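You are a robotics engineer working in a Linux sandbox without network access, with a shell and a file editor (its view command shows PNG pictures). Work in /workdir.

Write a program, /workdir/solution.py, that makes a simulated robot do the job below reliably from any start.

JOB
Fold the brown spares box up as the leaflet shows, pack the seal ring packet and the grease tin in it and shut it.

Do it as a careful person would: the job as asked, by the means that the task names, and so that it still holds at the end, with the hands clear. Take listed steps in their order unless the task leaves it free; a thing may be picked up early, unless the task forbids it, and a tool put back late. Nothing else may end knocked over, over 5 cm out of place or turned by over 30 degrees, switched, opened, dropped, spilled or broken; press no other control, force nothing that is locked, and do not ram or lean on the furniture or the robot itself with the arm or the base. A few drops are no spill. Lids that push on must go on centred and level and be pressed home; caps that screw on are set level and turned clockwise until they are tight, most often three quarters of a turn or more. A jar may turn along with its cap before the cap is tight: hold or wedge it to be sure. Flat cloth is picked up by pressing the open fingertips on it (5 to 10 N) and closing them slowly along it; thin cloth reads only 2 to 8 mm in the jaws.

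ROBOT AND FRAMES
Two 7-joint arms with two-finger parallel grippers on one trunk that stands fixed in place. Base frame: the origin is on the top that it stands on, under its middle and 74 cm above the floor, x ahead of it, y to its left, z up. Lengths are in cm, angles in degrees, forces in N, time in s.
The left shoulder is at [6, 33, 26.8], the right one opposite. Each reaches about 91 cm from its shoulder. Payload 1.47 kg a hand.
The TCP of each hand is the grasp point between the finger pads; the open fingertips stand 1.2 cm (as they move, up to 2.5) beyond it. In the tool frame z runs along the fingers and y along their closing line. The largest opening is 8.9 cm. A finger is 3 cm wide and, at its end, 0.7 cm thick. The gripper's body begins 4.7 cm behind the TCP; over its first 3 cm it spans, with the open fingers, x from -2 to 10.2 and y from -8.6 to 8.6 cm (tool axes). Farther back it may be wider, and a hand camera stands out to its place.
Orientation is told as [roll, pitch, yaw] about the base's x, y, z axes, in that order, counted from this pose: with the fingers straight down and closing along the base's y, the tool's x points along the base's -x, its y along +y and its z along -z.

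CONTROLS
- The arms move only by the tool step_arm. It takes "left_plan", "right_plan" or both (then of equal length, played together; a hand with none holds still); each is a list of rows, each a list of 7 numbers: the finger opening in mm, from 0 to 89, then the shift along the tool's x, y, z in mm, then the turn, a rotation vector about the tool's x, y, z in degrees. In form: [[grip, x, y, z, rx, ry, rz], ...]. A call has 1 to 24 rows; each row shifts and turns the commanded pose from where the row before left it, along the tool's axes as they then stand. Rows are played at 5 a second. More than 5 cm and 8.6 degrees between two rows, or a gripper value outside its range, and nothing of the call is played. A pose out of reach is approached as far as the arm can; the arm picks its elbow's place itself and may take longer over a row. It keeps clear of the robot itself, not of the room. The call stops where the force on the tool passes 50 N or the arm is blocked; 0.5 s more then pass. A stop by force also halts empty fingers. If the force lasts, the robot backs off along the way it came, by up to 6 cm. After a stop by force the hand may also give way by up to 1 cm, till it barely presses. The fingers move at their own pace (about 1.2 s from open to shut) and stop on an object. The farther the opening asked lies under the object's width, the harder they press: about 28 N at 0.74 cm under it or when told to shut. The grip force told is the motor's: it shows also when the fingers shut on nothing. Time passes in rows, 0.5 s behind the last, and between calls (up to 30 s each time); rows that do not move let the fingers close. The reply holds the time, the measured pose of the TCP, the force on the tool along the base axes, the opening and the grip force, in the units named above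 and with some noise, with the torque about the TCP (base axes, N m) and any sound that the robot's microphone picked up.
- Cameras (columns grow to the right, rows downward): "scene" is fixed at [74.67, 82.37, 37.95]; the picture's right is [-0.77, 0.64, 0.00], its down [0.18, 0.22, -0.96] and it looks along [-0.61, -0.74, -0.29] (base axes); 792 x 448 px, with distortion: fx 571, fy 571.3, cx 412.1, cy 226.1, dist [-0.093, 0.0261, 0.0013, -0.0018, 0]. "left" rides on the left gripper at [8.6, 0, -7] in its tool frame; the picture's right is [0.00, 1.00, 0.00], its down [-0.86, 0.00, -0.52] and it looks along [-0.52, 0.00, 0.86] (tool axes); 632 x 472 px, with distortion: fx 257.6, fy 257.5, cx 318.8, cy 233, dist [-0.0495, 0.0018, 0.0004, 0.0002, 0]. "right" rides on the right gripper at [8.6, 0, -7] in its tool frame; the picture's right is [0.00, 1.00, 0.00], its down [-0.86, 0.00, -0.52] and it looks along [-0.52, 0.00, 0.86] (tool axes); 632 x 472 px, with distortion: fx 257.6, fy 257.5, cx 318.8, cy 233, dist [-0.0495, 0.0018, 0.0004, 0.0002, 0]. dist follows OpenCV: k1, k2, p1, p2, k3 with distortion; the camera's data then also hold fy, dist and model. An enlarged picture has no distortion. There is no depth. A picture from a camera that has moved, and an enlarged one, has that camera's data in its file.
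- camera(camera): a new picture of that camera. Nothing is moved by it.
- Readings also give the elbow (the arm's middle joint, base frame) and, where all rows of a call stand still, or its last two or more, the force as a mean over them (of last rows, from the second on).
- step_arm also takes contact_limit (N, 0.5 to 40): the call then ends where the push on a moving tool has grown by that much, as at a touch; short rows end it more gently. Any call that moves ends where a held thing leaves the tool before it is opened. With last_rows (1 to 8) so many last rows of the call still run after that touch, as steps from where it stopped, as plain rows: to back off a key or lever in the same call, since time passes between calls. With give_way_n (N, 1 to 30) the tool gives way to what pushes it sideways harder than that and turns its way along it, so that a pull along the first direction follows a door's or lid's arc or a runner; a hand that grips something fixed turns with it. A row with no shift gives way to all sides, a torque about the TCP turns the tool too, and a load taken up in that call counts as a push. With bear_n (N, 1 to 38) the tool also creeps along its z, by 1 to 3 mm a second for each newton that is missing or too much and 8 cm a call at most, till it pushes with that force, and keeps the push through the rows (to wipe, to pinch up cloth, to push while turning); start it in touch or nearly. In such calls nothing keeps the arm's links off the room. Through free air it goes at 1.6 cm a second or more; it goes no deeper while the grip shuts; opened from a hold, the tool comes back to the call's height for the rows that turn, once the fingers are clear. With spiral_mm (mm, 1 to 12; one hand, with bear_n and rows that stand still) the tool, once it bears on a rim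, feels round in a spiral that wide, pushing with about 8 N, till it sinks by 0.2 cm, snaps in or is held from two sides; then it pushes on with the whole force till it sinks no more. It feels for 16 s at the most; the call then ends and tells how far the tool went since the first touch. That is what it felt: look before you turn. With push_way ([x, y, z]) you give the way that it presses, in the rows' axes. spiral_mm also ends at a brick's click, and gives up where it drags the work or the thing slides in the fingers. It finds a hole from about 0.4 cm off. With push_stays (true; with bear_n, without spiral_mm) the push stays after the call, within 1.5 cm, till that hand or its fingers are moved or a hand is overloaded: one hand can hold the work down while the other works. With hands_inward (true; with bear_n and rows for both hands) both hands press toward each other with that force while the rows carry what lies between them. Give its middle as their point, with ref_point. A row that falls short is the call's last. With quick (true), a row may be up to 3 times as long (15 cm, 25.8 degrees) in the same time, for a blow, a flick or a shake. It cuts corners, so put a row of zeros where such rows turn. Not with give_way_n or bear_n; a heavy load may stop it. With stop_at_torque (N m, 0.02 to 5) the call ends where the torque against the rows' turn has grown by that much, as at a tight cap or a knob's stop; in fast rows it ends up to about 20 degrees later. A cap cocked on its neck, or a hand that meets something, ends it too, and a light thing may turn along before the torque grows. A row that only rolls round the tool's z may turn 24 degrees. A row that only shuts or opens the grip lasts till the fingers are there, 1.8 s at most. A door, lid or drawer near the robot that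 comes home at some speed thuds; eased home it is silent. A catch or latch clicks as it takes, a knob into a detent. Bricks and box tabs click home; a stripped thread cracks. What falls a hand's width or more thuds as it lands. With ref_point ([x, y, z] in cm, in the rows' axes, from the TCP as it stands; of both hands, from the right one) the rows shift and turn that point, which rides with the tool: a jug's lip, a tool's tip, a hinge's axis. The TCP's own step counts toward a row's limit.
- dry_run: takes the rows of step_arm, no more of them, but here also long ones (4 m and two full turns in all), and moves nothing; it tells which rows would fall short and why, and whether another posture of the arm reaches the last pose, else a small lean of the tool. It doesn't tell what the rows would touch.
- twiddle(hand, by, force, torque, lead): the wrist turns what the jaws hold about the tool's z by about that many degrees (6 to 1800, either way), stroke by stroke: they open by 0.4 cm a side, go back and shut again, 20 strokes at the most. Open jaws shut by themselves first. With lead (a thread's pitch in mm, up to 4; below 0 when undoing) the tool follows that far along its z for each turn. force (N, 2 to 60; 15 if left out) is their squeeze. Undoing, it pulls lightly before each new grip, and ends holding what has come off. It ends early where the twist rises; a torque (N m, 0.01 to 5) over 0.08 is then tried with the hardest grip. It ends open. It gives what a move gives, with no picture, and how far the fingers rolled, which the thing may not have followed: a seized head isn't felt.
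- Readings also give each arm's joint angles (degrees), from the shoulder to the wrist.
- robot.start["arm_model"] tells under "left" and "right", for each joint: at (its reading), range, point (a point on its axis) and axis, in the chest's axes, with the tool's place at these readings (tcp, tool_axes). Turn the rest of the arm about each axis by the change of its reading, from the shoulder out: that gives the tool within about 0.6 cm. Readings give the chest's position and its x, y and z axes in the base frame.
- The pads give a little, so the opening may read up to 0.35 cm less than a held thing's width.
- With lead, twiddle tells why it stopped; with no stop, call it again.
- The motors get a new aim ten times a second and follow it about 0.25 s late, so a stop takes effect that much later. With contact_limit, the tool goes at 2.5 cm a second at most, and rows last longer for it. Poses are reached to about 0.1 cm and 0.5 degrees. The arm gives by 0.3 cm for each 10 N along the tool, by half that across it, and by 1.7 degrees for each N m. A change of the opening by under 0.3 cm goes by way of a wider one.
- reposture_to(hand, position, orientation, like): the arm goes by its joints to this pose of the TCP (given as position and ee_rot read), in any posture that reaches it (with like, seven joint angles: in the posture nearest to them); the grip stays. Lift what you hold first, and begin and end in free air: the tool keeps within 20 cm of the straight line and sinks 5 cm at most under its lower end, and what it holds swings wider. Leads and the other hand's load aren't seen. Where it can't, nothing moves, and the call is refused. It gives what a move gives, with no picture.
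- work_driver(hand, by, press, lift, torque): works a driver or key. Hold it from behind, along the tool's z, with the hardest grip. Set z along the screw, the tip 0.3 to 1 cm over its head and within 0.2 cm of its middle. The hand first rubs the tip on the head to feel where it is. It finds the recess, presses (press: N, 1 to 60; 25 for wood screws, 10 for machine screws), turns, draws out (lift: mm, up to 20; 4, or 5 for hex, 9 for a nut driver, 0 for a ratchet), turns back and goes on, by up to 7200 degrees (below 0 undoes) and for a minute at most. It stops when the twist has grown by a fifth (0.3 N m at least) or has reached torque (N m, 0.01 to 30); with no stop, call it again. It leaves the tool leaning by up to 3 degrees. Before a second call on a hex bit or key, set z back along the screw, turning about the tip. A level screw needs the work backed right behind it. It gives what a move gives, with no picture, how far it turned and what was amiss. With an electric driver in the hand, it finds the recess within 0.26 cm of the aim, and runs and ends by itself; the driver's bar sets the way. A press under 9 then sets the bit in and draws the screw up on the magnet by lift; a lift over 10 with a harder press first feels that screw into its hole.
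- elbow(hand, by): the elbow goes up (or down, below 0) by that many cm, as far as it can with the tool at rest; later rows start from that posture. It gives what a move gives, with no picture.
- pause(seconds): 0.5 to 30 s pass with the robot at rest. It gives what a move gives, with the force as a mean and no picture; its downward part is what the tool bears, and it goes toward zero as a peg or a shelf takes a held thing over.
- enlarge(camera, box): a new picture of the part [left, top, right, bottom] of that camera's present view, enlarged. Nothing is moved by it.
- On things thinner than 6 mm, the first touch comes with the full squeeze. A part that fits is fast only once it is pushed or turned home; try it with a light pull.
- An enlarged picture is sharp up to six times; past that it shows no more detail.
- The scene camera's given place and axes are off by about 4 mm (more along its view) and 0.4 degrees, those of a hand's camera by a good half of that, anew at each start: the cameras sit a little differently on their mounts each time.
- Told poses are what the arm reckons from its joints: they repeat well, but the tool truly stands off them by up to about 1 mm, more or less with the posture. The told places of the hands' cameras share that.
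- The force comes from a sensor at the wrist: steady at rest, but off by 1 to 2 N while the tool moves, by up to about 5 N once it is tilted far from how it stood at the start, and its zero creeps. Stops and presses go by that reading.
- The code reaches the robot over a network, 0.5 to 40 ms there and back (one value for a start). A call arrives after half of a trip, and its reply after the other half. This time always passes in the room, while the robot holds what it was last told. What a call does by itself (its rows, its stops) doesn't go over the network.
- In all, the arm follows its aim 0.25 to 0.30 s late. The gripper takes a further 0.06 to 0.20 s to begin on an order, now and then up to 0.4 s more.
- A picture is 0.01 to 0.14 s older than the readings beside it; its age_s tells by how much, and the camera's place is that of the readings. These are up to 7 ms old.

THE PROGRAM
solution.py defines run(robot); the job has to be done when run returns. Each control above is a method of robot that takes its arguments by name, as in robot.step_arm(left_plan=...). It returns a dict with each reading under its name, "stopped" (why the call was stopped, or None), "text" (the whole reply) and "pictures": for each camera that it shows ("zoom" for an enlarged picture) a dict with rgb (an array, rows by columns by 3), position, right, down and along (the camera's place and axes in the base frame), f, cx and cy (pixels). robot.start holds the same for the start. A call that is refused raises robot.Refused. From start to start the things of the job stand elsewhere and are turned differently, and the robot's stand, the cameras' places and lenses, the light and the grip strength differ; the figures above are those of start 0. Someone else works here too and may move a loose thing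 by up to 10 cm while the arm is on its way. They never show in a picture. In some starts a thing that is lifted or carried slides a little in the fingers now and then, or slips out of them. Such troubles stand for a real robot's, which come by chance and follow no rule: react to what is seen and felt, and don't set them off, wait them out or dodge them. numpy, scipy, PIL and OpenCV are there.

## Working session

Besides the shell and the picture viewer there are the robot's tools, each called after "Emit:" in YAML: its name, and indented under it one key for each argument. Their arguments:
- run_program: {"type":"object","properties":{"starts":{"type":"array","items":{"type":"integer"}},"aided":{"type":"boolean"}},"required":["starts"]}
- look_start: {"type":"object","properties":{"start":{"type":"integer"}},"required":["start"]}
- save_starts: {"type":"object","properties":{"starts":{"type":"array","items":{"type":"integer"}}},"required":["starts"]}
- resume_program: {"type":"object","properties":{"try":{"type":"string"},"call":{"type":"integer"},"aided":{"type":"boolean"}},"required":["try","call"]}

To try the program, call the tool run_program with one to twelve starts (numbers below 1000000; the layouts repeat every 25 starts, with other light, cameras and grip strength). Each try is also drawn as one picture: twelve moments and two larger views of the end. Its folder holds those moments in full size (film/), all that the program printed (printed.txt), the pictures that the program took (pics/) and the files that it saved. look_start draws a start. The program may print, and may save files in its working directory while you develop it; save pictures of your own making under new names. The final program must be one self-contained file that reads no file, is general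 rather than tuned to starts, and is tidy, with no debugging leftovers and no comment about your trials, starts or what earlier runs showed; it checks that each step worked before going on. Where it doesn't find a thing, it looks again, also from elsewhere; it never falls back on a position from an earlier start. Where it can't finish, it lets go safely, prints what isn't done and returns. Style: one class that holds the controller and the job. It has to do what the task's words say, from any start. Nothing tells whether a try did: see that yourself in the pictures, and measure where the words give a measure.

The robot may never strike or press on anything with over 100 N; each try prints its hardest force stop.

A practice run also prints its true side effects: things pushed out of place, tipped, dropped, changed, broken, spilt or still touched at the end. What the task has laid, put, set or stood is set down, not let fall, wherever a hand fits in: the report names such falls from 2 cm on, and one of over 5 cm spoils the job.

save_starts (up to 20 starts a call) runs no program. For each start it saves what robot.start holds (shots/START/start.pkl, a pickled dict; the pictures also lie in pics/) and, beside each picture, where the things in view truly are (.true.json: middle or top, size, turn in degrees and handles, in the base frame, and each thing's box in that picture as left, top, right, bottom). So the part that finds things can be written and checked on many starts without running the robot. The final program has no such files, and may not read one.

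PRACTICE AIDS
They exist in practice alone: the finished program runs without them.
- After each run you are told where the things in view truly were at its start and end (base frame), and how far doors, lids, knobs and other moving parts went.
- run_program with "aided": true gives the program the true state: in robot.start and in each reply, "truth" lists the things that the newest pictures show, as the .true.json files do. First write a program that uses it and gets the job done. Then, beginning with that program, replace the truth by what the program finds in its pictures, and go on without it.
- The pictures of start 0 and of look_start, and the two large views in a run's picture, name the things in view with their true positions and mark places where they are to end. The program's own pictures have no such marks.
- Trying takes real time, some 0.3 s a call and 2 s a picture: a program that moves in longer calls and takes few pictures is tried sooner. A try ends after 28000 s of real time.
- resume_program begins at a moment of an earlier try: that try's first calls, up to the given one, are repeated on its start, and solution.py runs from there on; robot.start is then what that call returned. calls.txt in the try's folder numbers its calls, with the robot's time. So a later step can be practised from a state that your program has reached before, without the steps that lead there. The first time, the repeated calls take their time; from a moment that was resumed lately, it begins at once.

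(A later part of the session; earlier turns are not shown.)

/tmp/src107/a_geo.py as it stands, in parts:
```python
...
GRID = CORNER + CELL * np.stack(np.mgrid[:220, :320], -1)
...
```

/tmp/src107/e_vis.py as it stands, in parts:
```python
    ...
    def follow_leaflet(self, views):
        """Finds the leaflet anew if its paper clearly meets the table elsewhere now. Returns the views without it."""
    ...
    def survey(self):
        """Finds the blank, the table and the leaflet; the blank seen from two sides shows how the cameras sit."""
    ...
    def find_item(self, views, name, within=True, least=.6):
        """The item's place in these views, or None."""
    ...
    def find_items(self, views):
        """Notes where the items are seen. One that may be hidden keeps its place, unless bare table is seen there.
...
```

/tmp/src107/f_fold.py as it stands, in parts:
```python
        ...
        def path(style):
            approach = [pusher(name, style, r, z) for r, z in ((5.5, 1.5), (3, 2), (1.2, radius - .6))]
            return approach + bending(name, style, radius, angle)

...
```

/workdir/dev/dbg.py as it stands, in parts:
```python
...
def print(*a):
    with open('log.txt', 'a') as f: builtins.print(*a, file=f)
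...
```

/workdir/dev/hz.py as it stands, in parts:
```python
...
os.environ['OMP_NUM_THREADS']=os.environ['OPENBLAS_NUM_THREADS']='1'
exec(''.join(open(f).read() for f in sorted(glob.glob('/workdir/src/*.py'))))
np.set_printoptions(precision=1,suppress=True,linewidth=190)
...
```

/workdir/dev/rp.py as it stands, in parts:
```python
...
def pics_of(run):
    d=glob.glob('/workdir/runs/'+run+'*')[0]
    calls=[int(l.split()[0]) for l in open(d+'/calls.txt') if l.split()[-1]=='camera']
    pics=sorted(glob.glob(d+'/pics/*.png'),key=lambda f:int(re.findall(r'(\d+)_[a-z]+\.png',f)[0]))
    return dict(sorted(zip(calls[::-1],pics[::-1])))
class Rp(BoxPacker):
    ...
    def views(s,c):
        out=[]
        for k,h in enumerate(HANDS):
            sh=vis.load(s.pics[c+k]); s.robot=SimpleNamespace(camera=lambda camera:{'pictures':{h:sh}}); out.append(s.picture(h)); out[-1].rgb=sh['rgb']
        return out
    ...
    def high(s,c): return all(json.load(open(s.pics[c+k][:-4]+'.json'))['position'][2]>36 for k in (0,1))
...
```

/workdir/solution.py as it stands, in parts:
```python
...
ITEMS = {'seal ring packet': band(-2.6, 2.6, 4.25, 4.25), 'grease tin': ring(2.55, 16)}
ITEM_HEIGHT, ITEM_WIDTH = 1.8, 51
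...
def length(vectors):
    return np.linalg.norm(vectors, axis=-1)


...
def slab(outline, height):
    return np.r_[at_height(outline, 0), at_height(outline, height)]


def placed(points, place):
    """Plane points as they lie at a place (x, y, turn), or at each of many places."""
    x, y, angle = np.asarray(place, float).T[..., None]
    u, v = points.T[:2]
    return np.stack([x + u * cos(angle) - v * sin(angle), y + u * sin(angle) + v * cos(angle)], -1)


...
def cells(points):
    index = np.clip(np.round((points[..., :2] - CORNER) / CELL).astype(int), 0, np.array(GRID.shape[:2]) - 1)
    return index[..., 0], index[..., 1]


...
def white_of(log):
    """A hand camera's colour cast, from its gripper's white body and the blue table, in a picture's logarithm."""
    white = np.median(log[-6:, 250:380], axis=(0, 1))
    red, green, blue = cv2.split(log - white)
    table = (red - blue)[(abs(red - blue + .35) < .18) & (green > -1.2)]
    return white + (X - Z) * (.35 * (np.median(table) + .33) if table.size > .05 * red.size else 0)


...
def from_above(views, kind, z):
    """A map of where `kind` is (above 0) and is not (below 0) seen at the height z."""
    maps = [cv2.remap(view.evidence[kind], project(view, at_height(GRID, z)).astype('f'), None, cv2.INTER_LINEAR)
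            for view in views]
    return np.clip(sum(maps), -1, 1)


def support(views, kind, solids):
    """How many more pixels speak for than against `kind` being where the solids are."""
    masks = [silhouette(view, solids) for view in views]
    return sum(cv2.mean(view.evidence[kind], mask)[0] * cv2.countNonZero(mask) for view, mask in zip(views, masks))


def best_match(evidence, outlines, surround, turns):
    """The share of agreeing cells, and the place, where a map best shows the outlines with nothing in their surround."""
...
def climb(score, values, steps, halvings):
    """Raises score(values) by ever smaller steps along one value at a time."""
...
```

View /tmp/p222.png

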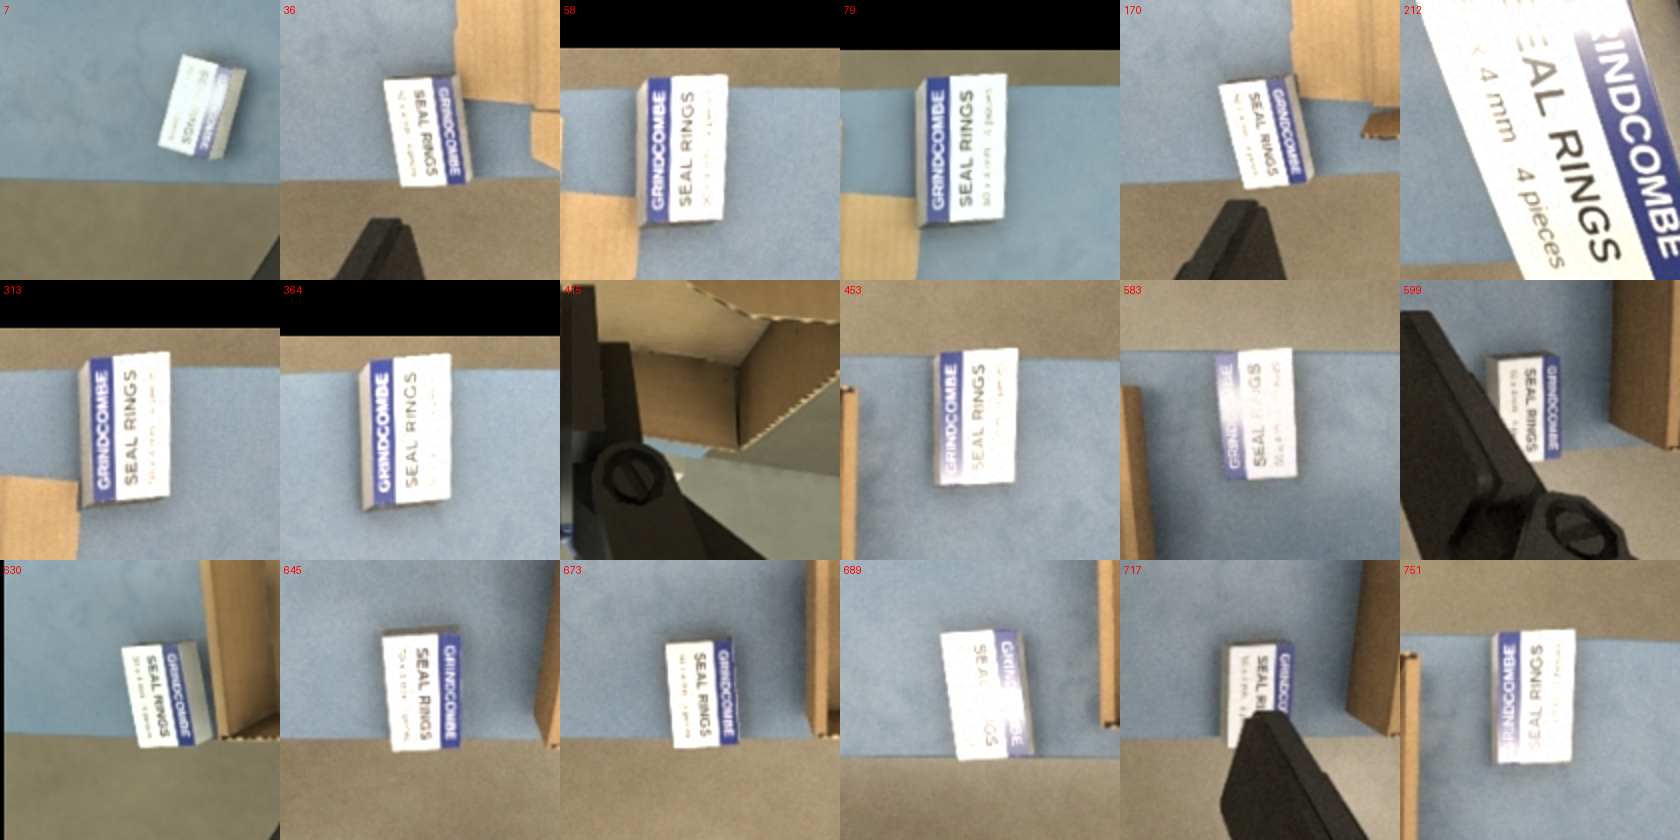

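```bash
cd /workdir && sed -n '51,80p;146,232p' src/e_vis.py; cat > /tmp/t11.py <<'E'
import sys,time,json; sys.path.insert(0,'/workdir/dev')
from rp import *
from PIL import Image
b=Rp('108_start222'); b.survey(); print(b.place,b.items,GRID[b.table].min(0),GRID[b.table].max(0),b.queue[:3])
near=np.linalg.norm(GRID-(32.6,-21.2),axis=-1)<1.1
print('table',b.table[near].mean(),'bare',b.bare[near].mean(),'clutter',b.clutter[near].mean())
im=np.stack([b.table*200,b.bare*200,(b.clutter>0)*255],-1).astype('uint8'); im[near]=255,0,0
Image.fromarray(im).resize((im.shape[1]*2,im.shape[0]*2),0).save('/tmp/tb222.png')
b.place=np.array([25.2,-3.2,1.])
for c in 630,644,672,750:
    v=b.views(c); print(c,b.find_item(v,'seal ring packet'))
E
python3 /tmp/t11.py
```

```text
    def picture(self, hand):
        """A hand camera's view: per pixel, the evidence for card, table and each item, and none where the robot is."""
        shot = self.robot.camera(camera=hand)['pictures'][hand]
        view = SimpleNamespace(position=np.array(shot['position']), mount=self.mount[hand],
                               axes=np.array([shot['right'], shot['down'], shot['along']]),
                               focus=np.array([shot['f'], shot.get('fy', shot['f'])]),
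                               centre=np.array([shot['cx'], shot['cy']]), seen=np.ones(shot['rgb'].shape[:2], bool))
        log = np.log(cv2.GaussianBlur(shot['rgb'].astype('f'), (0, 0), .8) + 4)
        log -= self.white.setdefault(hand, white_of(log))
        lens = np.r_[np.c_[np.diag(view.focus), view.centre], [Z]]
        red, green, blue = cv2.split(cv2.undistort(log, lens, np.array(shot.get('dist', np.zeros(5)), float)))
        warmth, greenness, window = red - blue, green - (red + blue) / 2, np.ones((7, 7))
        warm, cold = np.minimum(cv2.dilate(warmth, window), .48), cv2.erode(warmth, window)
        card = np.clip((warmth - np.minimum((warm + cold) / 2, .31)) / np.maximum((warm - cold) / 2, .08), -1, 1)
        card[(warm < .34) | (green < -1.6) | (abs(greenness - .07) > .13)] = -1
        table = (abs(warmth + .39) < .2) & (abs(greenness) < .075) & (green > -1.6)
        greenish = (greenness > np.where(green > -1.6, .04, .2)) & (warmth < .15) & ~table
        tin = ndimage.binary_dilation(greenish & (greenness > .11), iterations=40, mask=greenish)  # its lid may glare
        coloured = table | tin | (card > 0) | (warm > .34) & (cold < -.2)
        clear = silhouette(view, self.robot_discs(view)) == 0
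        clear[405:] = False
        view.seen = clear | coloured
        paper = ~coloured & (green > -.6)
        rays = at_height((np.indices(paper.shape[::-1]).T - view.centre) / view.focus, 1) @ view.axes
        steep = rays[..., 2] < -sin(33) * length(rays)  # seen at a slant, thin things look as broad as the packet
        evidence = {'card': card, 'table': table * 2. - 1, 'grease tin': tin * 2. - 1,
                    'seal ring packet': (paper - 1. * coloured) * steep, 'leaflet': (paper - 1. * table) * clear}
        view.evidence = {kind: (values * view.seen).astype('f') for kind, values in evidence.items()}
        return self.without_leaflet(view)

    def share_of(self, views, kind):
        """The share of the box's expected outline in which `kind` is seen."""
        solids = self.box_solids(self.place, self.angle)
        inside = np.concatenate([view.evidence[kind][silhouette(view, solids) > 0] for view in views])
        return inside.clip(0).sum() / (abs(inside).sum() + 300)

    def survey(self):
        """Finds the blank, the table and the leaflet; the blank seen from two sides shows how the cameras sit."""
        for height in (34, 42):
            views = self.look((180,), (-20, 20), height, 35) + self.look((0,), (-20, 20), height)
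            outlines = [panel.outline for panel in PANELS.values()]
            share, place = best_match(from_above(views, 'card', CARD), outlines, [], range(-90, 270, 5))
            if share > .6:
                break
        else:
            raise RuntimeError('no flat box blank is in sight')

        def score(values):
            self.mount['left'][:], self.mount['right'][:] = values[3:6], values[6:]
            solids = self.box_solids(values[:3], self.angle)
            return support(views, 'card', solids) - 100 * (values[3:] ** 2).sum()

        values = climb(score, np.r_[place, np.zeros(6)], np.r_[.4, .4, 1, np.full(6, .2)], 3)
        score(values)
        self.place, self.mirror = values[:3], np.sign(cos(values[2]))
        blank = covered(self.box_solids(self.place, self.angle))
        bare = from_above(views, 'table', 0)
        table = ndimage.binary_opening(bare > 0, iterations=3)
        patches, _ = ndimage.label(table | ndimage.binary_dilation(blank, iterations=4))
        top = GRID[table & (patches == patches[cells(self.place)])]
        self.table = ((GRID >= top.min(0)) & (GRID <= top.max(0))).all(-1)
        paper = np.where(ndimage.binary_dilation(blank), -1, -bare) * self.table
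        share, place = best_match(paper, [band(0, 3, 21, 21)], [band(-2, 3, 26, 26)], range(0, 360, 2))
        self.leaflet = place if share > .25 else None
        self.find_items(self.follow_leaflet(views))
        items = covered([placed(ITEMS[name] * 1.6, place) for name, place in self.items.items() if place is not None])
        things, _ = ndimage.label(~(table | ndimage.binary_dilation(blank, iterations=3) | items))
        self.bare = (things == 0) | (np.bincount(things.ravel())[things] < 20)
        y = GRID[..., 1]
        beside = self.table.any(1, keepdims=True) & (abs(y) > 40)
        ends = self.table & ((y < min(top[:, 1].min() + 13, -50)) | (y > max(top[:, 1].max() - 13, 50)))
        taken = ~self.bare & ((from_above(views, 'table', 0) < 0) & beside | ends)
        on_table, off_table = (ndimage.binary_dilation(ndimage.binary_erosion(taken & part, iterations=7), iterations=17,
                                                       mask=~self.bare) for part in (self.table, ~self.table))
        self.clutter = np.where(on_table, 34, 15 * off_table)

    def inspect(self, creases):
        """Measures where the box and the items are, how the box leans and how far the named creases are folded."""
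        for height in (29, 40, 34):
            self.retreat()
            with suppress(RuntimeError, self.robot.Refused):
                views = self.follow_leaflet(self.look(height=height))
                self.place, self.angle = self.fit_box(views, creases)
                if self.share_of(views, 'card') > .86:
                    break
        else:
            raise RuntimeError('the box is not in sight')
        if not self.is_shut():
            self.find_items(views)

    def find_item(self, views, name, within=True, least=.6):
        """The item's place in these views, or None."""
        outline = ITEMS[name]
        turns = range(0, 180, 10) if len(outline) == 4 else [0]
        evidence = from_above(views, name, ITEM_HEIGHT) * self.table * within
        share, place = best_match(evidence, [outline], [outline * 1.4], turns)
        if share < least:
            return None
        return climb(lambda at: support(views, name, [slab(placed(outline, at), ITEM_HEIGHT)]), place, (.4, .4, 4), 3)

    def find_items(self, views):
        """Notes where the items are seen. One that may be hidden keeps its place, unless bare table is seen there.

        While one may lie hidden in the tray, what looks like it elsewhere is taken for something else."""
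        for view, name in product(views, ITEMS):
            hidden = silhouette(view, self.box_solids(self.place, self.angle)[1:]) > 0
            view.evidence[name][hidden & (view.evidence[name] < 0)] = 0
        for name, before in self.items.items():
            place, there = self.find_item(views, name), before is not None and covered([placed(ITEMS[name], before)])
            if self.in_tray(before) and not self.in_tray(place) and from_above(views, name, ITEM_HEIGHT)[there].mean() > -.3:
                continue
            if place is not None:
                self.items[name] = place
                self.packed = self.packed | {name} if self.in_tray(place) else self.packed - {name}
            elif before is not None and name not in self.packed and from_above(views, 'table', 0)[there].mean() > .4:
                self.items[name] = None

[19.3 12.2 -4.6] {'seal ring packet': None, 'grease tin': None} [-20.    1.5] [36.5 79.5] [23, 26, 35]
table 0.0 bare 0.0 clutter 0.0
630 None
644 None
672 None
750 None
```

View /tmp/tb222.png

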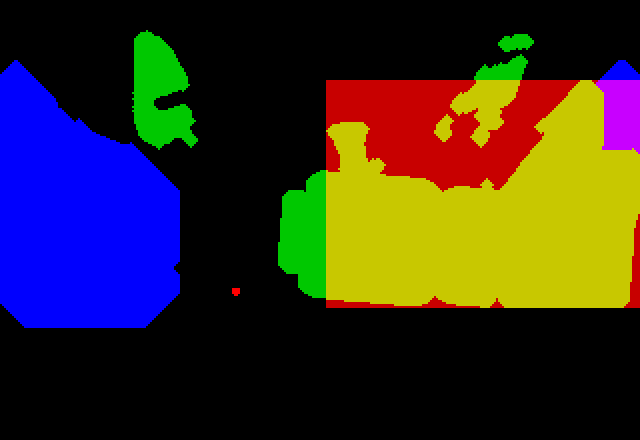

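```bash
cd /workdir && awk "/^def white_of\\(/{p=1;print;next} p&&/^def /{exit} p" solution.py; cat > /tmp/t12.py <<'E'
import sys,time,json; sys.path.insert(0,'/workdir/dev')
from rp import *
from PIL import Image
b=Rp('108_start222')
ims=[]
for c in 7,16,644:
    for v in b.views(c):
        ims.append(np.r_[v.rgb[::2,::2],np.stack([(v.evidence[k]>0)*255 for k in ('card','grease tin','table')],-1).astype('uint8')[::2,::2]])
        log=np.log(cv2.GaussianBlur(v.rgb.astype('f'),(0,0),.8)+4); w=log[...,0]-log[...,2]; g=log[...,1]-(log[...,0]+log[...,2])/2
        t=(w<-.1)&(log[...,1]>4); k=(w>.35)&(log[...,1]>5)
        print(c,white_of(log).round(3),'table',np.percentile(w[t],(10,50,90)).round(3),np.percentile(g[t],(10,50,90)).round(3),t.sum(),'card',np.median(w[k]).round(3),np.median(g[k]).round(3),k.sum())
Image.fromarray(np.concatenate(ims,1)).save('/tmp/w222.png')
E
sed -i '3a np.set_printoptions(precision=3)' /tmp/t12.py; python3 /tmp/t12.py
```

```text
def white_of(log):
    """A hand camera's colour cast, from its gripper's white body and the blue table, in a picture's logarithm."""
    white = np.median(log[-6:, 250:380], axis=(0, 1))
    red, green, blue = cv2.split(log - white)
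    table = (red - blue)[(abs(red - blue + .35) < .18) & (green > -1.2)]
    return white + (X - Z) * (.35 * (np.median(table) + .33) if table.size > .05 * red.size else 0)


7 [5.458 5.456 5.363] table [-0.282 -0.218 -0.17 ] [0.041 0.048 0.058] 99593 card 0.481 0.097 38923
7 [5.555 5.554 5.554] table [-0.192 -0.144 -0.112] [0.01  0.019 0.03 ] 53387 card 0.552 0.067 35786
16 [5.481 5.474 5.381] table [-0.298 -0.213 -0.171] [0.037 0.046 0.058] 94135 card 0.474 0.098 40526
16 [5.554 5.554 5.554] table [-0.193 -0.14  -0.109] [0.01  0.018 0.031] 60576 card 0.549 0.067 34592
644 [5.167 5.152 5.029] table [-0.201 -0.182 -0.164] [0.04  0.043 0.047] 44044 card 0.509 0.102 29995
644 [5.451 5.378 5.251] table [-0.149 -0.121 -0.106] [0.008 0.015 0.022] 39114 card 0.578 0.073 31254
```

View /tmp/w222.png

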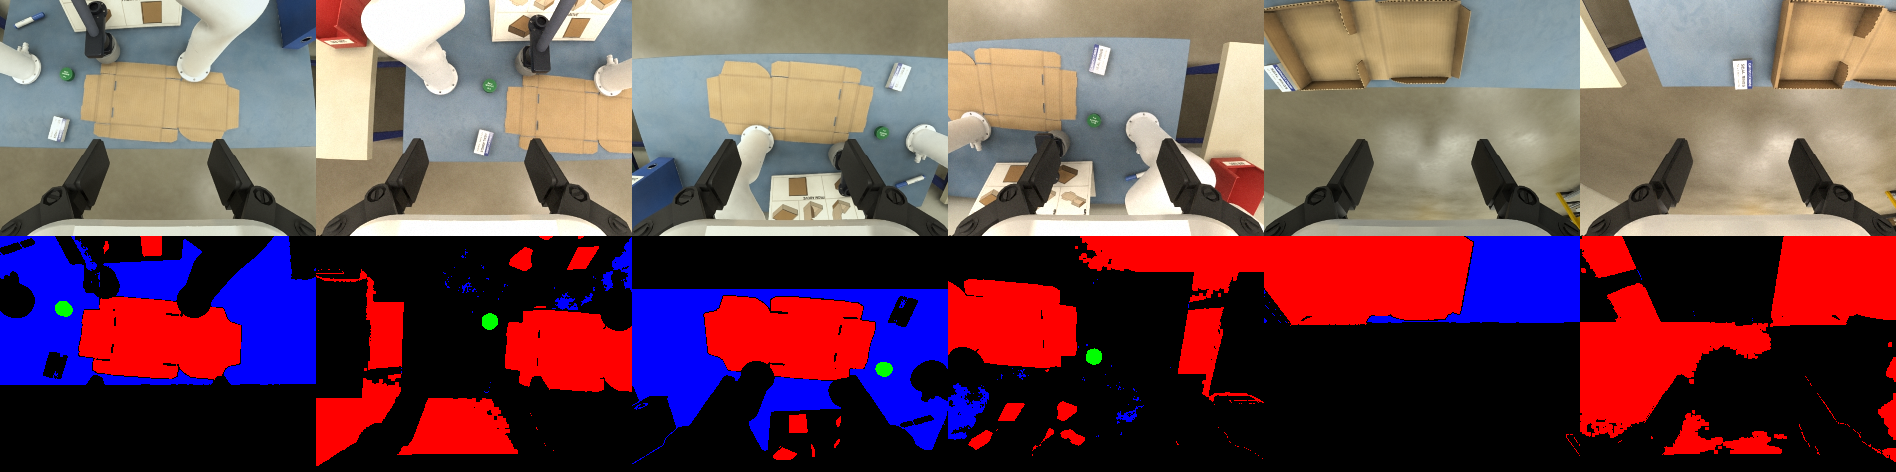

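```bash
cd /workdir && cat > /tmp/t13.py <<'E'
import sys,time,json; sys.path.insert(0,'/workdir/dev')
from rp import *
from PIL import Image
np.set_printoptions(precision=2)
rows=[]
for d in sorted(glob.glob('runs/*')):
    r=d.split('/')[-1]
    if r[:3] not in('087','089','090','095','096','101','108'): continue
    P=pics_of(r)
    for k in list(P)[:2]:
        rgb=np.array(Image.open(P[k]).convert('RGB')); log=np.log(cv2.GaussianBlur(rgb.astype('f'),(0,0),.8)+4)
        w=log[...,0]-log[...,2]; g=log[...,1]-(log[...,0]+log[...,2])/2
        raw=np.median(rgb[-6:,250:380],axis=(0,1)); wh=white_of(log)
        body=log[-26:,150:480].reshape(-1,3); un=body[(body.max(1)<np.log(254))&(body.min(1)>np.log(90))]
        u=np.median(un,0); ok=log[:400,:,1]>wh[1]-1.2; W=w[:400][ok]; lo=np.percentile(W,8)
        t=np.median(W[W<lo+.13])
        rows.append((raw.max(),raw.min(),wh[0]-wh[2],np.median(un[:,0]-un[:,2]),len(un),t,t-wh[0]+wh[2],t-np.median(un[:,0]-un[:,2]),r,k))
A=np.array([r[:8] for r in rows]); sat=A[:,0]>=253
print(len(A),sat.sum()); print('unsat table now',np.percentile(A[~sat,6],(0,10,50,90,100)),'by body',np.percentile(A[~sat,7],(0,10,50,90,100)))
for r in sorted(rows,key=lambda r:-r[6])[:14]: print(np.array(r[:8]),r[8:])
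print('sat now',np.percentile(A[sat,6],(0,10,50,90,100)),'by body',np.percentile(A[sat,7],(0,10,50,90,100)),A[:,4].min())
E
python3 /tmp/t13.py
```

```text
160 19
unsat table now [-0.34 -0.33 -0.33 -0.32 -0.3 ] by body [-0.36 -0.34 -0.31 -0.29 -0.23]
[255.   255.     0.      nan   0.    -0.14  -0.14    nan] ('108_start222', 8)
[ 240.    231.      0.11    0.04 8580.     -0.19   -0.3    -0.23] ('087_start142', 8)
[255.   234.     0.15   0.16 637.    -0.15  -0.3   -0.31] ('108_start231', 6)
[255.   240.     0.12   0.13 526.    -0.18  -0.3   -0.31] ('108_start226', 5)
[ 255.    243.      0.1     0.09 1395.     -0.2    -0.3    -0.29] ('101_start209', 9)
[ 255.    237.      0.12    0.13 1059.     -0.19   -0.31   -0.32] ('101_start203', 9)
[ 255.    236.      0.12    0.13 1068.     -0.19   -0.31   -0.32] ('108_start203', 9)
[ 239.    229.      0.08    0.05 8580.     -0.23   -0.31   -0.27] ('101_start218', 7)
[ 254.    230.      0.14    0.12 2356.     -0.17   -0.31   -0.29] ('089_start163', 8)
[ 230.    214.      0.09    0.05 8580.     -0.22   -0.31   -0.27] ('108_start222', 7)
[255.   255.     0.04   0.02 564.    -0.27  -0.31  -0.29] ('101_start218', 8)
[ 237.    229.5     0.07    0.03 8580.     -0.24   -0.31   -0.27] ('101_start209', 8)
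[ 241.    217.      0.14    0.1  7831.     -0.17   -0.31   -0.27] ('089_start163', 7)
[ 245.    221.      0.14    0.11 8578.     -0.17   -0.31   -0.28] ('096_start200', 9)
sat now [-0.33 -0.32 -0.31 -0.3  -0.14] by body [nan nan nan nan nan] 0.0
numpy/_core/fromnumeric.py:3860: RuntimeWarning: Mean of empty slice.
  return _methods._mean(a, axis=axis, dtype=dtype,
numpy/_core/_methods.py:136: RuntimeWarning: invalid value encountered in divide
  ret = um.true_divide(
numpy/_core/_methods.py:144: RuntimeWarning: invalid value encountered in divide
  ret = ret.dtype.type(ret / rcount)
```

```bash
cd /workdir && python3 - <<'E'
import glob
p=[f for f in glob.glob('/workdir/src/*.py') if 'def white_of' in open(f).read()][0]; s=open(p).read()
a=s[s.index("def white_of(log):"):]; a=a[:a.index("\n\n\n")]
b='''def white_of(log):
    """A hand camera's colour cast, from its gripper's white body and the blue table, in a picture's logarithm.

    If the body is overexposed, the table alone tells how warm the cast is."""
    white = np.median(log[-6:, 250:380], axis=(0, 1))
    red, green, blue = cv2.split(log[:400] - white)
    warmth = (red - blue)[green > -1.2]
    table = np.median(warmth[warmth < np.percentile(warmth, 8) + .13])
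    return white + (X - Z) * np.clip(table + .33, -.25, .25) * (1 if white.max() > np.log(258) else .35)'''
open(p,'w').write(s.replace(a,b)); open('/tmp/oldwhite.py','w').write(a.replace('white_of','old_white'))
E
bash dev/mk final; cp solution.py /tmp/final109.py; cat > /tmp/t14.py <<'E'
import sys,time,json; sys.path.insert(0,'/workdir/dev')
from rp import *
from PIL import Image
exec(open('/tmp/oldwhite.py').read()); np.set_printoptions(precision=3)
D=[]
for d in sorted(glob.glob('runs/*')):
    r=d.split('/')[-1]
    if r[:3] not in('087','089','090','095','096','101','108'): continue
    P=pics_of(r)
    for k in list(P)[:2]:
        log=np.log(cv2.GaussianBlur(np.array(Image.open(P[k]).convert('RGB')).astype('f'),(0,0),.8)+4)
        e=white_of(log)-old_white(log); D.append(e[0]-e[2])
D=np.sort(D); print(D[:4],np.median(D),D[-12:])
E
python3 /tmp/t14.py & python3 /tmp/t11.py; wait
```

```text
[-0.002 -0.002 -0.002 -0.002] -0.0007565260690167719 [0.07  0.072 0.074 0.078 0.079 0.081 0.089 0.093 0.107 0.116 0.13  0.387]
Traceback (most recent call last):
  File "/tmp/t11.py", line 4, in <module>
    b=Rp('108_start222'); b.survey(); print(b.place,b.items,GRID[b.table].min(0),GRID[b.table].max(0),b.queue[:3])
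                          ~~~~~~~~^^
  File "<string>", line 924, in survey
RuntimeError: no flat box blank is in sight
```

```bash
cd /workdir && sed -i 's/\* (1 if white.max() > np.log(258) else .35)/* (.5 if white.max() > np.log(258) else .35)/' src/*.py && bash dev/mk final; cp solution.py /tmp/final109.py; python3 /tmp/t14.py & python3 /tmp/t11.py; wait; diff /tmp/final107.py solution.py
```

```text
[19.3 12.3 -4.5] {'seal ring packet': array([ 29.8, -17.1, 166. ]), 'grease tin': array([  9. , -14.9,  -2. ])} [-32.5 -69. ] [36.5 79.5] [23, 26, 35]
table 1.0 bare 1.0 clutter 0.0
630 None
644 None
672 None
750 None
[-0.002 -0.002 -0.002 -0.002] -0.0007565260690167719 [0.016 0.017 0.017 0.018 0.019 0.019 0.021 0.022 0.026 0.027 0.03  0.194]
261c261,263
<     """A hand camera's colour cast, from its gripper's white body and the blue table, in a picture's logarithm."""
---
>     """A hand camera's colour cast, from its gripper's white body and the blue table, in a picture's logarithm.
> 
>     If the body is overexposed, the table alone tells how warm the cast is."""
263,265c265,268
<     red, green, blue = cv2.split(log - white)
<     table = (red - blue)[(abs(red - blue + .35) < .18) & (green > -1.2)]
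<     return white + (X - Z) * (.35 * (np.median(table) + .33) if table.size > .05 * red.size else 0)
---
>     red, green, blue = cv2.split(log[:400] - white)
>     warmth = (red - blue)[green > -1.2]
>     table = np.median(warmth[warmth < np.percentile(warmth, 8) + .13])
>     return white + (X - Z) * np.clip(table + .33, -.25, .25) * (.5 if white.max() > np.log(258) else .35)
```

```bash
cd /workdir && for f in best_match from_above; do awk "/^def $f\\(/{p=1;print;next} p&&/^def /{exit} p" solution.py; done; sed -n 91,100p src/e_vis.py; cat > /tmp/t15.py <<'E'
import sys,time,json; sys.path.insert(0,'/workdir/dev')
from rp import *
from PIL import Image
b=Rp('108_start222'); b.survey(); b.place=np.array([25.2,-3.2,1.]); n='seal ring packet'; ims=[]; print(b.leaflet,ITEMS[n])
for c in 35,57,582,630,640,644,648,652,672,750:
    v=b.views(c); e=from_above(v,n,ITEM_HEIGHT)*b.table; print(c,best_match(e,[ITEMS[n]],[ITEMS[n]*1.4],range(0,180,10)),b.find_item(v,n))
    i,j=cells(np.array([32.6,-21.2])); ims.append((e[i-18:i+18,j-18:j+18]*127+128).clip(0,255).astype('uint8'))
im=np.concatenate(ims,1); Image.fromarray(im).resize((im.shape[1]*5,im.shape[0]*5),0).save('/tmp/e222.png')
E
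python3 /tmp/t15.py
```

```text
def best_match(evidence, outlines, surround, turns):
    """The share of agreeing cells, and the place, where a map best shows the outlines with nothing in their surround."""
    half, best = int(length(np.concatenate(outlines + surround)).max() / CELL) + 1, (-1, None)
    for angle in turns:
        inner, outer = (drawn((2 * half + 1,) * 2, [placed(o, (0, 0, angle))[:, ::-1] / CELL + half for o in shapes])
                        for shapes in (outlines, outlines + surround))
        score = cv2.filter2D(evidence.astype('f'), -1, (2. * inner - outer) / outer.sum(), borderType=cv2.BORDER_CONSTANT)
        if score.max() > best[0]:
            best = score.max(), np.r_[GRID.reshape(-1, 2)[score.argmax()], angle]
    return best


def from_above(views, kind, z):
    """A map of where `kind` is (above 0) and is not (below 0) seen at the height z."""
    maps = [cv2.remap(view.evidence[kind], project(view, at_height(GRID, z)).astype('f'), None, cv2.INTER_LINEAR)
            for view in views]
    return np.clip(sum(maps), -1, 1)


    def without_leaflet(self, view):
        """The view without the misleading evidence of the leaflet's paper and drawings."""
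        if self.leaflet is not None:
            board = silhouette(view, [at_height(placed(LEAFLET, self.leaflet), LEAFLET[:, 1] * LEAFLET_SLOPE)]) > 0
            patches, _ = ndimage.label(view.evidence['card'] > 0)
            view.evidence['card'][board & ~np.isin(patches, patches[~board])] = -1
            foot = silhouette(view, [at_height(placed(LEAFLET_FOOT, self.leaflet), 0)]) > 0
            view.evidence['seal ring packet'][board | foot] = view.evidence['table'][board] = 0
        return view

[-10.    7.5  92. ] [[-4.2 -2.6]
 [ 4.2 -2.6]
 [ 4.2  2.6]
 [-4.2  2.6]]
35 (np.float32(0.4841146), array([ 32. , -20.5,   0. ])) None
57 (np.float32(0.40213022), array([ 31.5, -20. ,   0. ])) None
582 (np.float32(0.61572134), array([ 32.5, -21. ,   0. ])) [ 38.4 -19.6  25. ]
630 (np.float32(0.56036717), array([ 32.5, -21.5,   0. ])) None
640 (np.float32(0.43166927), array([ 32. , -21.5,   0. ])) None
644 (np.float32(0.4867005), array([ 32. , -20.5,   0. ])) None
648 (np.float32(0.47081107), array([ 32.5, -20.5, 170. ])) None
652 (np.float32(0.3643966), array([ 12.5, -58. ,  40. ])) None
672 (np.float32(0.5224505), array([ 32.5, -21.5,   0. ])) None
750 (np.float32(0.47521874), array([ 32.5, -20. ,   0. ])) None
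```

View /tmp/e222.png

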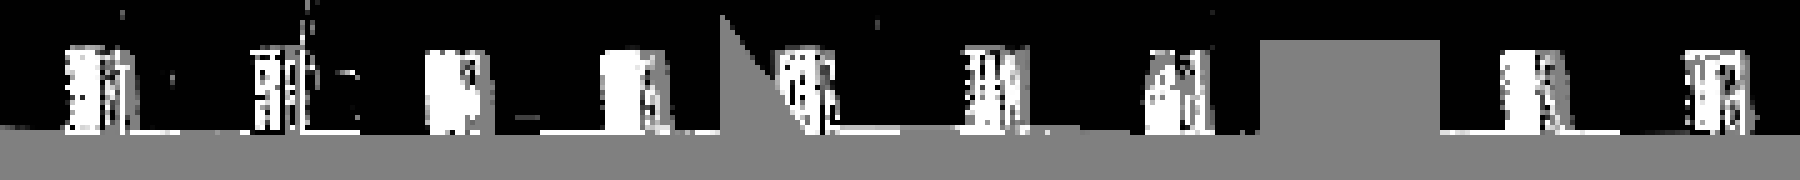

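```bash
cd /workdir && nproc && python3 - <<'E'
p='/workdir/src/e_vis.py'; s=open(p).read()
a=s[s.index("    def find_item(self"):s.index("    def find_items(self")]
b='''    def find_item(self, views, name, within=True, least=.6):
        """The item's place in these views, or None. A finer fit that strays from the table onto the floor is dropped."""
        outline = ITEMS[name]
        turns = range(0, 180, 10) if len(outline) == 4 else [0]
        evidence = np.where(self.table, from_above(views, name, ITEM_HEIGHT), -1) * within
        share, place = best_match(evidence, [outline], [outline * 1.4], turns)
        if share < least:
            return None
        finer = climb(lambda at: support(views, name, [slab(placed(outline, at), ITEM_HEIGHT)]), place, (.4, .4, 4), 3)
        return finer if self.table[cells(placed(outline * .8, finer))].all() else place

'''
open(p,'w').write(s.replace(a,b))
E
bash dev/mk final; cp solution.py /tmp/final109.py; cat > /tmp/t16.py <<'E'
import sys,time,json; sys.path.insert(0,'/workdir/dev')
from rp import *
cv2.setNumThreads(1); np.set_printoptions(precision=1)
r=sys.argv[1]; b=Rp(r); b.survey(); cnt=0; out=[]; top=0
for c in b.queue[::2]:
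    if c+1 not in b.pics or not b.high(c): continue
    v=b.follow_leaflet(b.views(c)); cnt+=1
    for n,o in ITEMS.items():
        e=from_above(v,n,ITEM_HEIGHT); T=range(0,180,10) if len(o)==4 else [0]
        (s0,p0),(s1,p1)=(best_match(x,[o],[o*1.4],T) for x in (e*b.table,np.where(b.table,e,-1)))
        if s1>=.6 and (s0<.6 or length(p0[:2]-p1[:2])>1): out.append((c,n[0],round(float(s0),2),p0,round(float(s1),2),p1))
print(r,cnt,len(out),out[:3])
E
(ls -d runs/101_* runs/108_* | xargs -n1 basename | OMP_NUM_THREADS=1 OPENBLAS_NUM_THREADS=1 timeout 100 xargs -P $(nproc) -n1 python3 /tmp/t16.py) 2>&1 | cut -c1-260 & python3 /tmp/t15.py | tail -10; wait
```

```text
2
35 (np.float32(0.4841146), array([ 32. , -20.5,   0. ])) [ 32.6 -21.    2. ]
57 (np.float32(0.40213022), array([ 31.5, -20. ,   0. ])) None
582 (np.float32(0.61572134), array([ 32.5, -21. ,   0. ])) [ 32. -21.   0.]
630 (np.float32(0.56036717), array([ 32.5, -21.5,   0. ])) [ 33.1 -21.3   1. ]
640 (np.float32(0.43166927), array([ 32. , -21.5,   0. ])) None
644 (np.float32(0.4867005), array([ 32. , -20.5,   0. ])) [ 32.  -20.5   0. ]
648 (np.float32(0.47081107), array([ 32.5, -20.5, 170. ])) None
652 (np.float32(0.3643966), array([ 12.5, -58. ,  40. ])) None
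672 (np.float32(0.5224505), array([ 32.5, -21.5,   0. ])) [ 33.1 -21.4   2. ]
750 (np.float32(0.47521874), array([ 32.5, -20. ,   0. ])) None
101_start203 11 0 []
101_start205 16 0 []
101_start209 16 0 []
101_start213 14 0 []
101_start214 14 0 []
101_start217 15 0 []
101_start219 12 0 []
101_start218 16 0 []
101_start221 13 0 []
101_start224 19 0 []
101_start233 12 0 []
101_start265 12 0 []
108_start203 14 0 []
108_start220 11 0 []
108_start223 12 0 []
108_start222 28 13 [(35, 's', 0.48, array([ 32. , -20.5,   0. ]), 0.6, array([ 32. , -20.5,   0. ])), (45, 's', 0.55, array([ 32., -20.,   0.]), 0.67, array([ 32., -20.,   0.])), (69, 's', 0.54, array([ 32.5, -20.5,  10. ]), 0.67, array([ 32.5, -20.5,  10. ]))
108_start225 11 0 []
108_start226 13 0 []
108_start227 12 0 []
108_start229 12 0 []
108_start231 12 0 []
108_start235 12 0 []
108_start237 11 0 []
108_start241 13 0 []
```

```bash
cd /workdir && for d in runs/108_* ; do echo $d $(stat -c %y $d/solution.py | cut -c12-19) $(ls -ltr --time-style=+%T $d/pics | sed -n '2p;$p' | awk '{print $6}') $(stat -c %y $d/film.png | cut -c12-19); done; grep -h "^END" runs/0[6-8]*/log.txt | awk '{t=substr($2,2)+0; if(t>1000)print}' | tail -8; cmp solution.py /tmp/final109.py
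```

```text
runs/108_start203 09:34:00 00:00:00 00:00:00 00:00:00
runs/108_start220 09:33:36 00:00:00 00:00:00 00:00:00
runs/108_start222 09:33:35 00:00:00 00:00:00 00:00:00
runs/108_start223 09:34:03 00:00:00 00:00:00 00:00:00
runs/108_start225 09:34:33 00:00:00 00:00:00 00:00:00
runs/108_start226 09:34:36 00:00:00 00:00:00 00:00:00
runs/108_start227 09:33:36 00:00:00 00:00:00 00:00:00
runs/108_start229 09:33:37 00:00:00 00:00:00 00:00:00
runs/108_start231 09:34:36 00:00:00 00:00:00 00:00:00
runs/108_start235 09:33:59 00:00:00 00:00:00 00:00:00
runs/108_start237 09:34:03 00:00:00 00:00:00 00:00:00
runs/108_start241 09:34:33 00:00:00 00:00:00 00:00:00
END t1149 real 1287 cpu 73
END t1219 real 122 cpu 3
END t1220 real 109 cpu 3
END t1231 real 149 cpu 2
END t1229 real 136 cpu 2
END t1450 real 366 cpu 15
END t1408 real 1409 cpu 120
END t1285 real 1297 cpu 103
```

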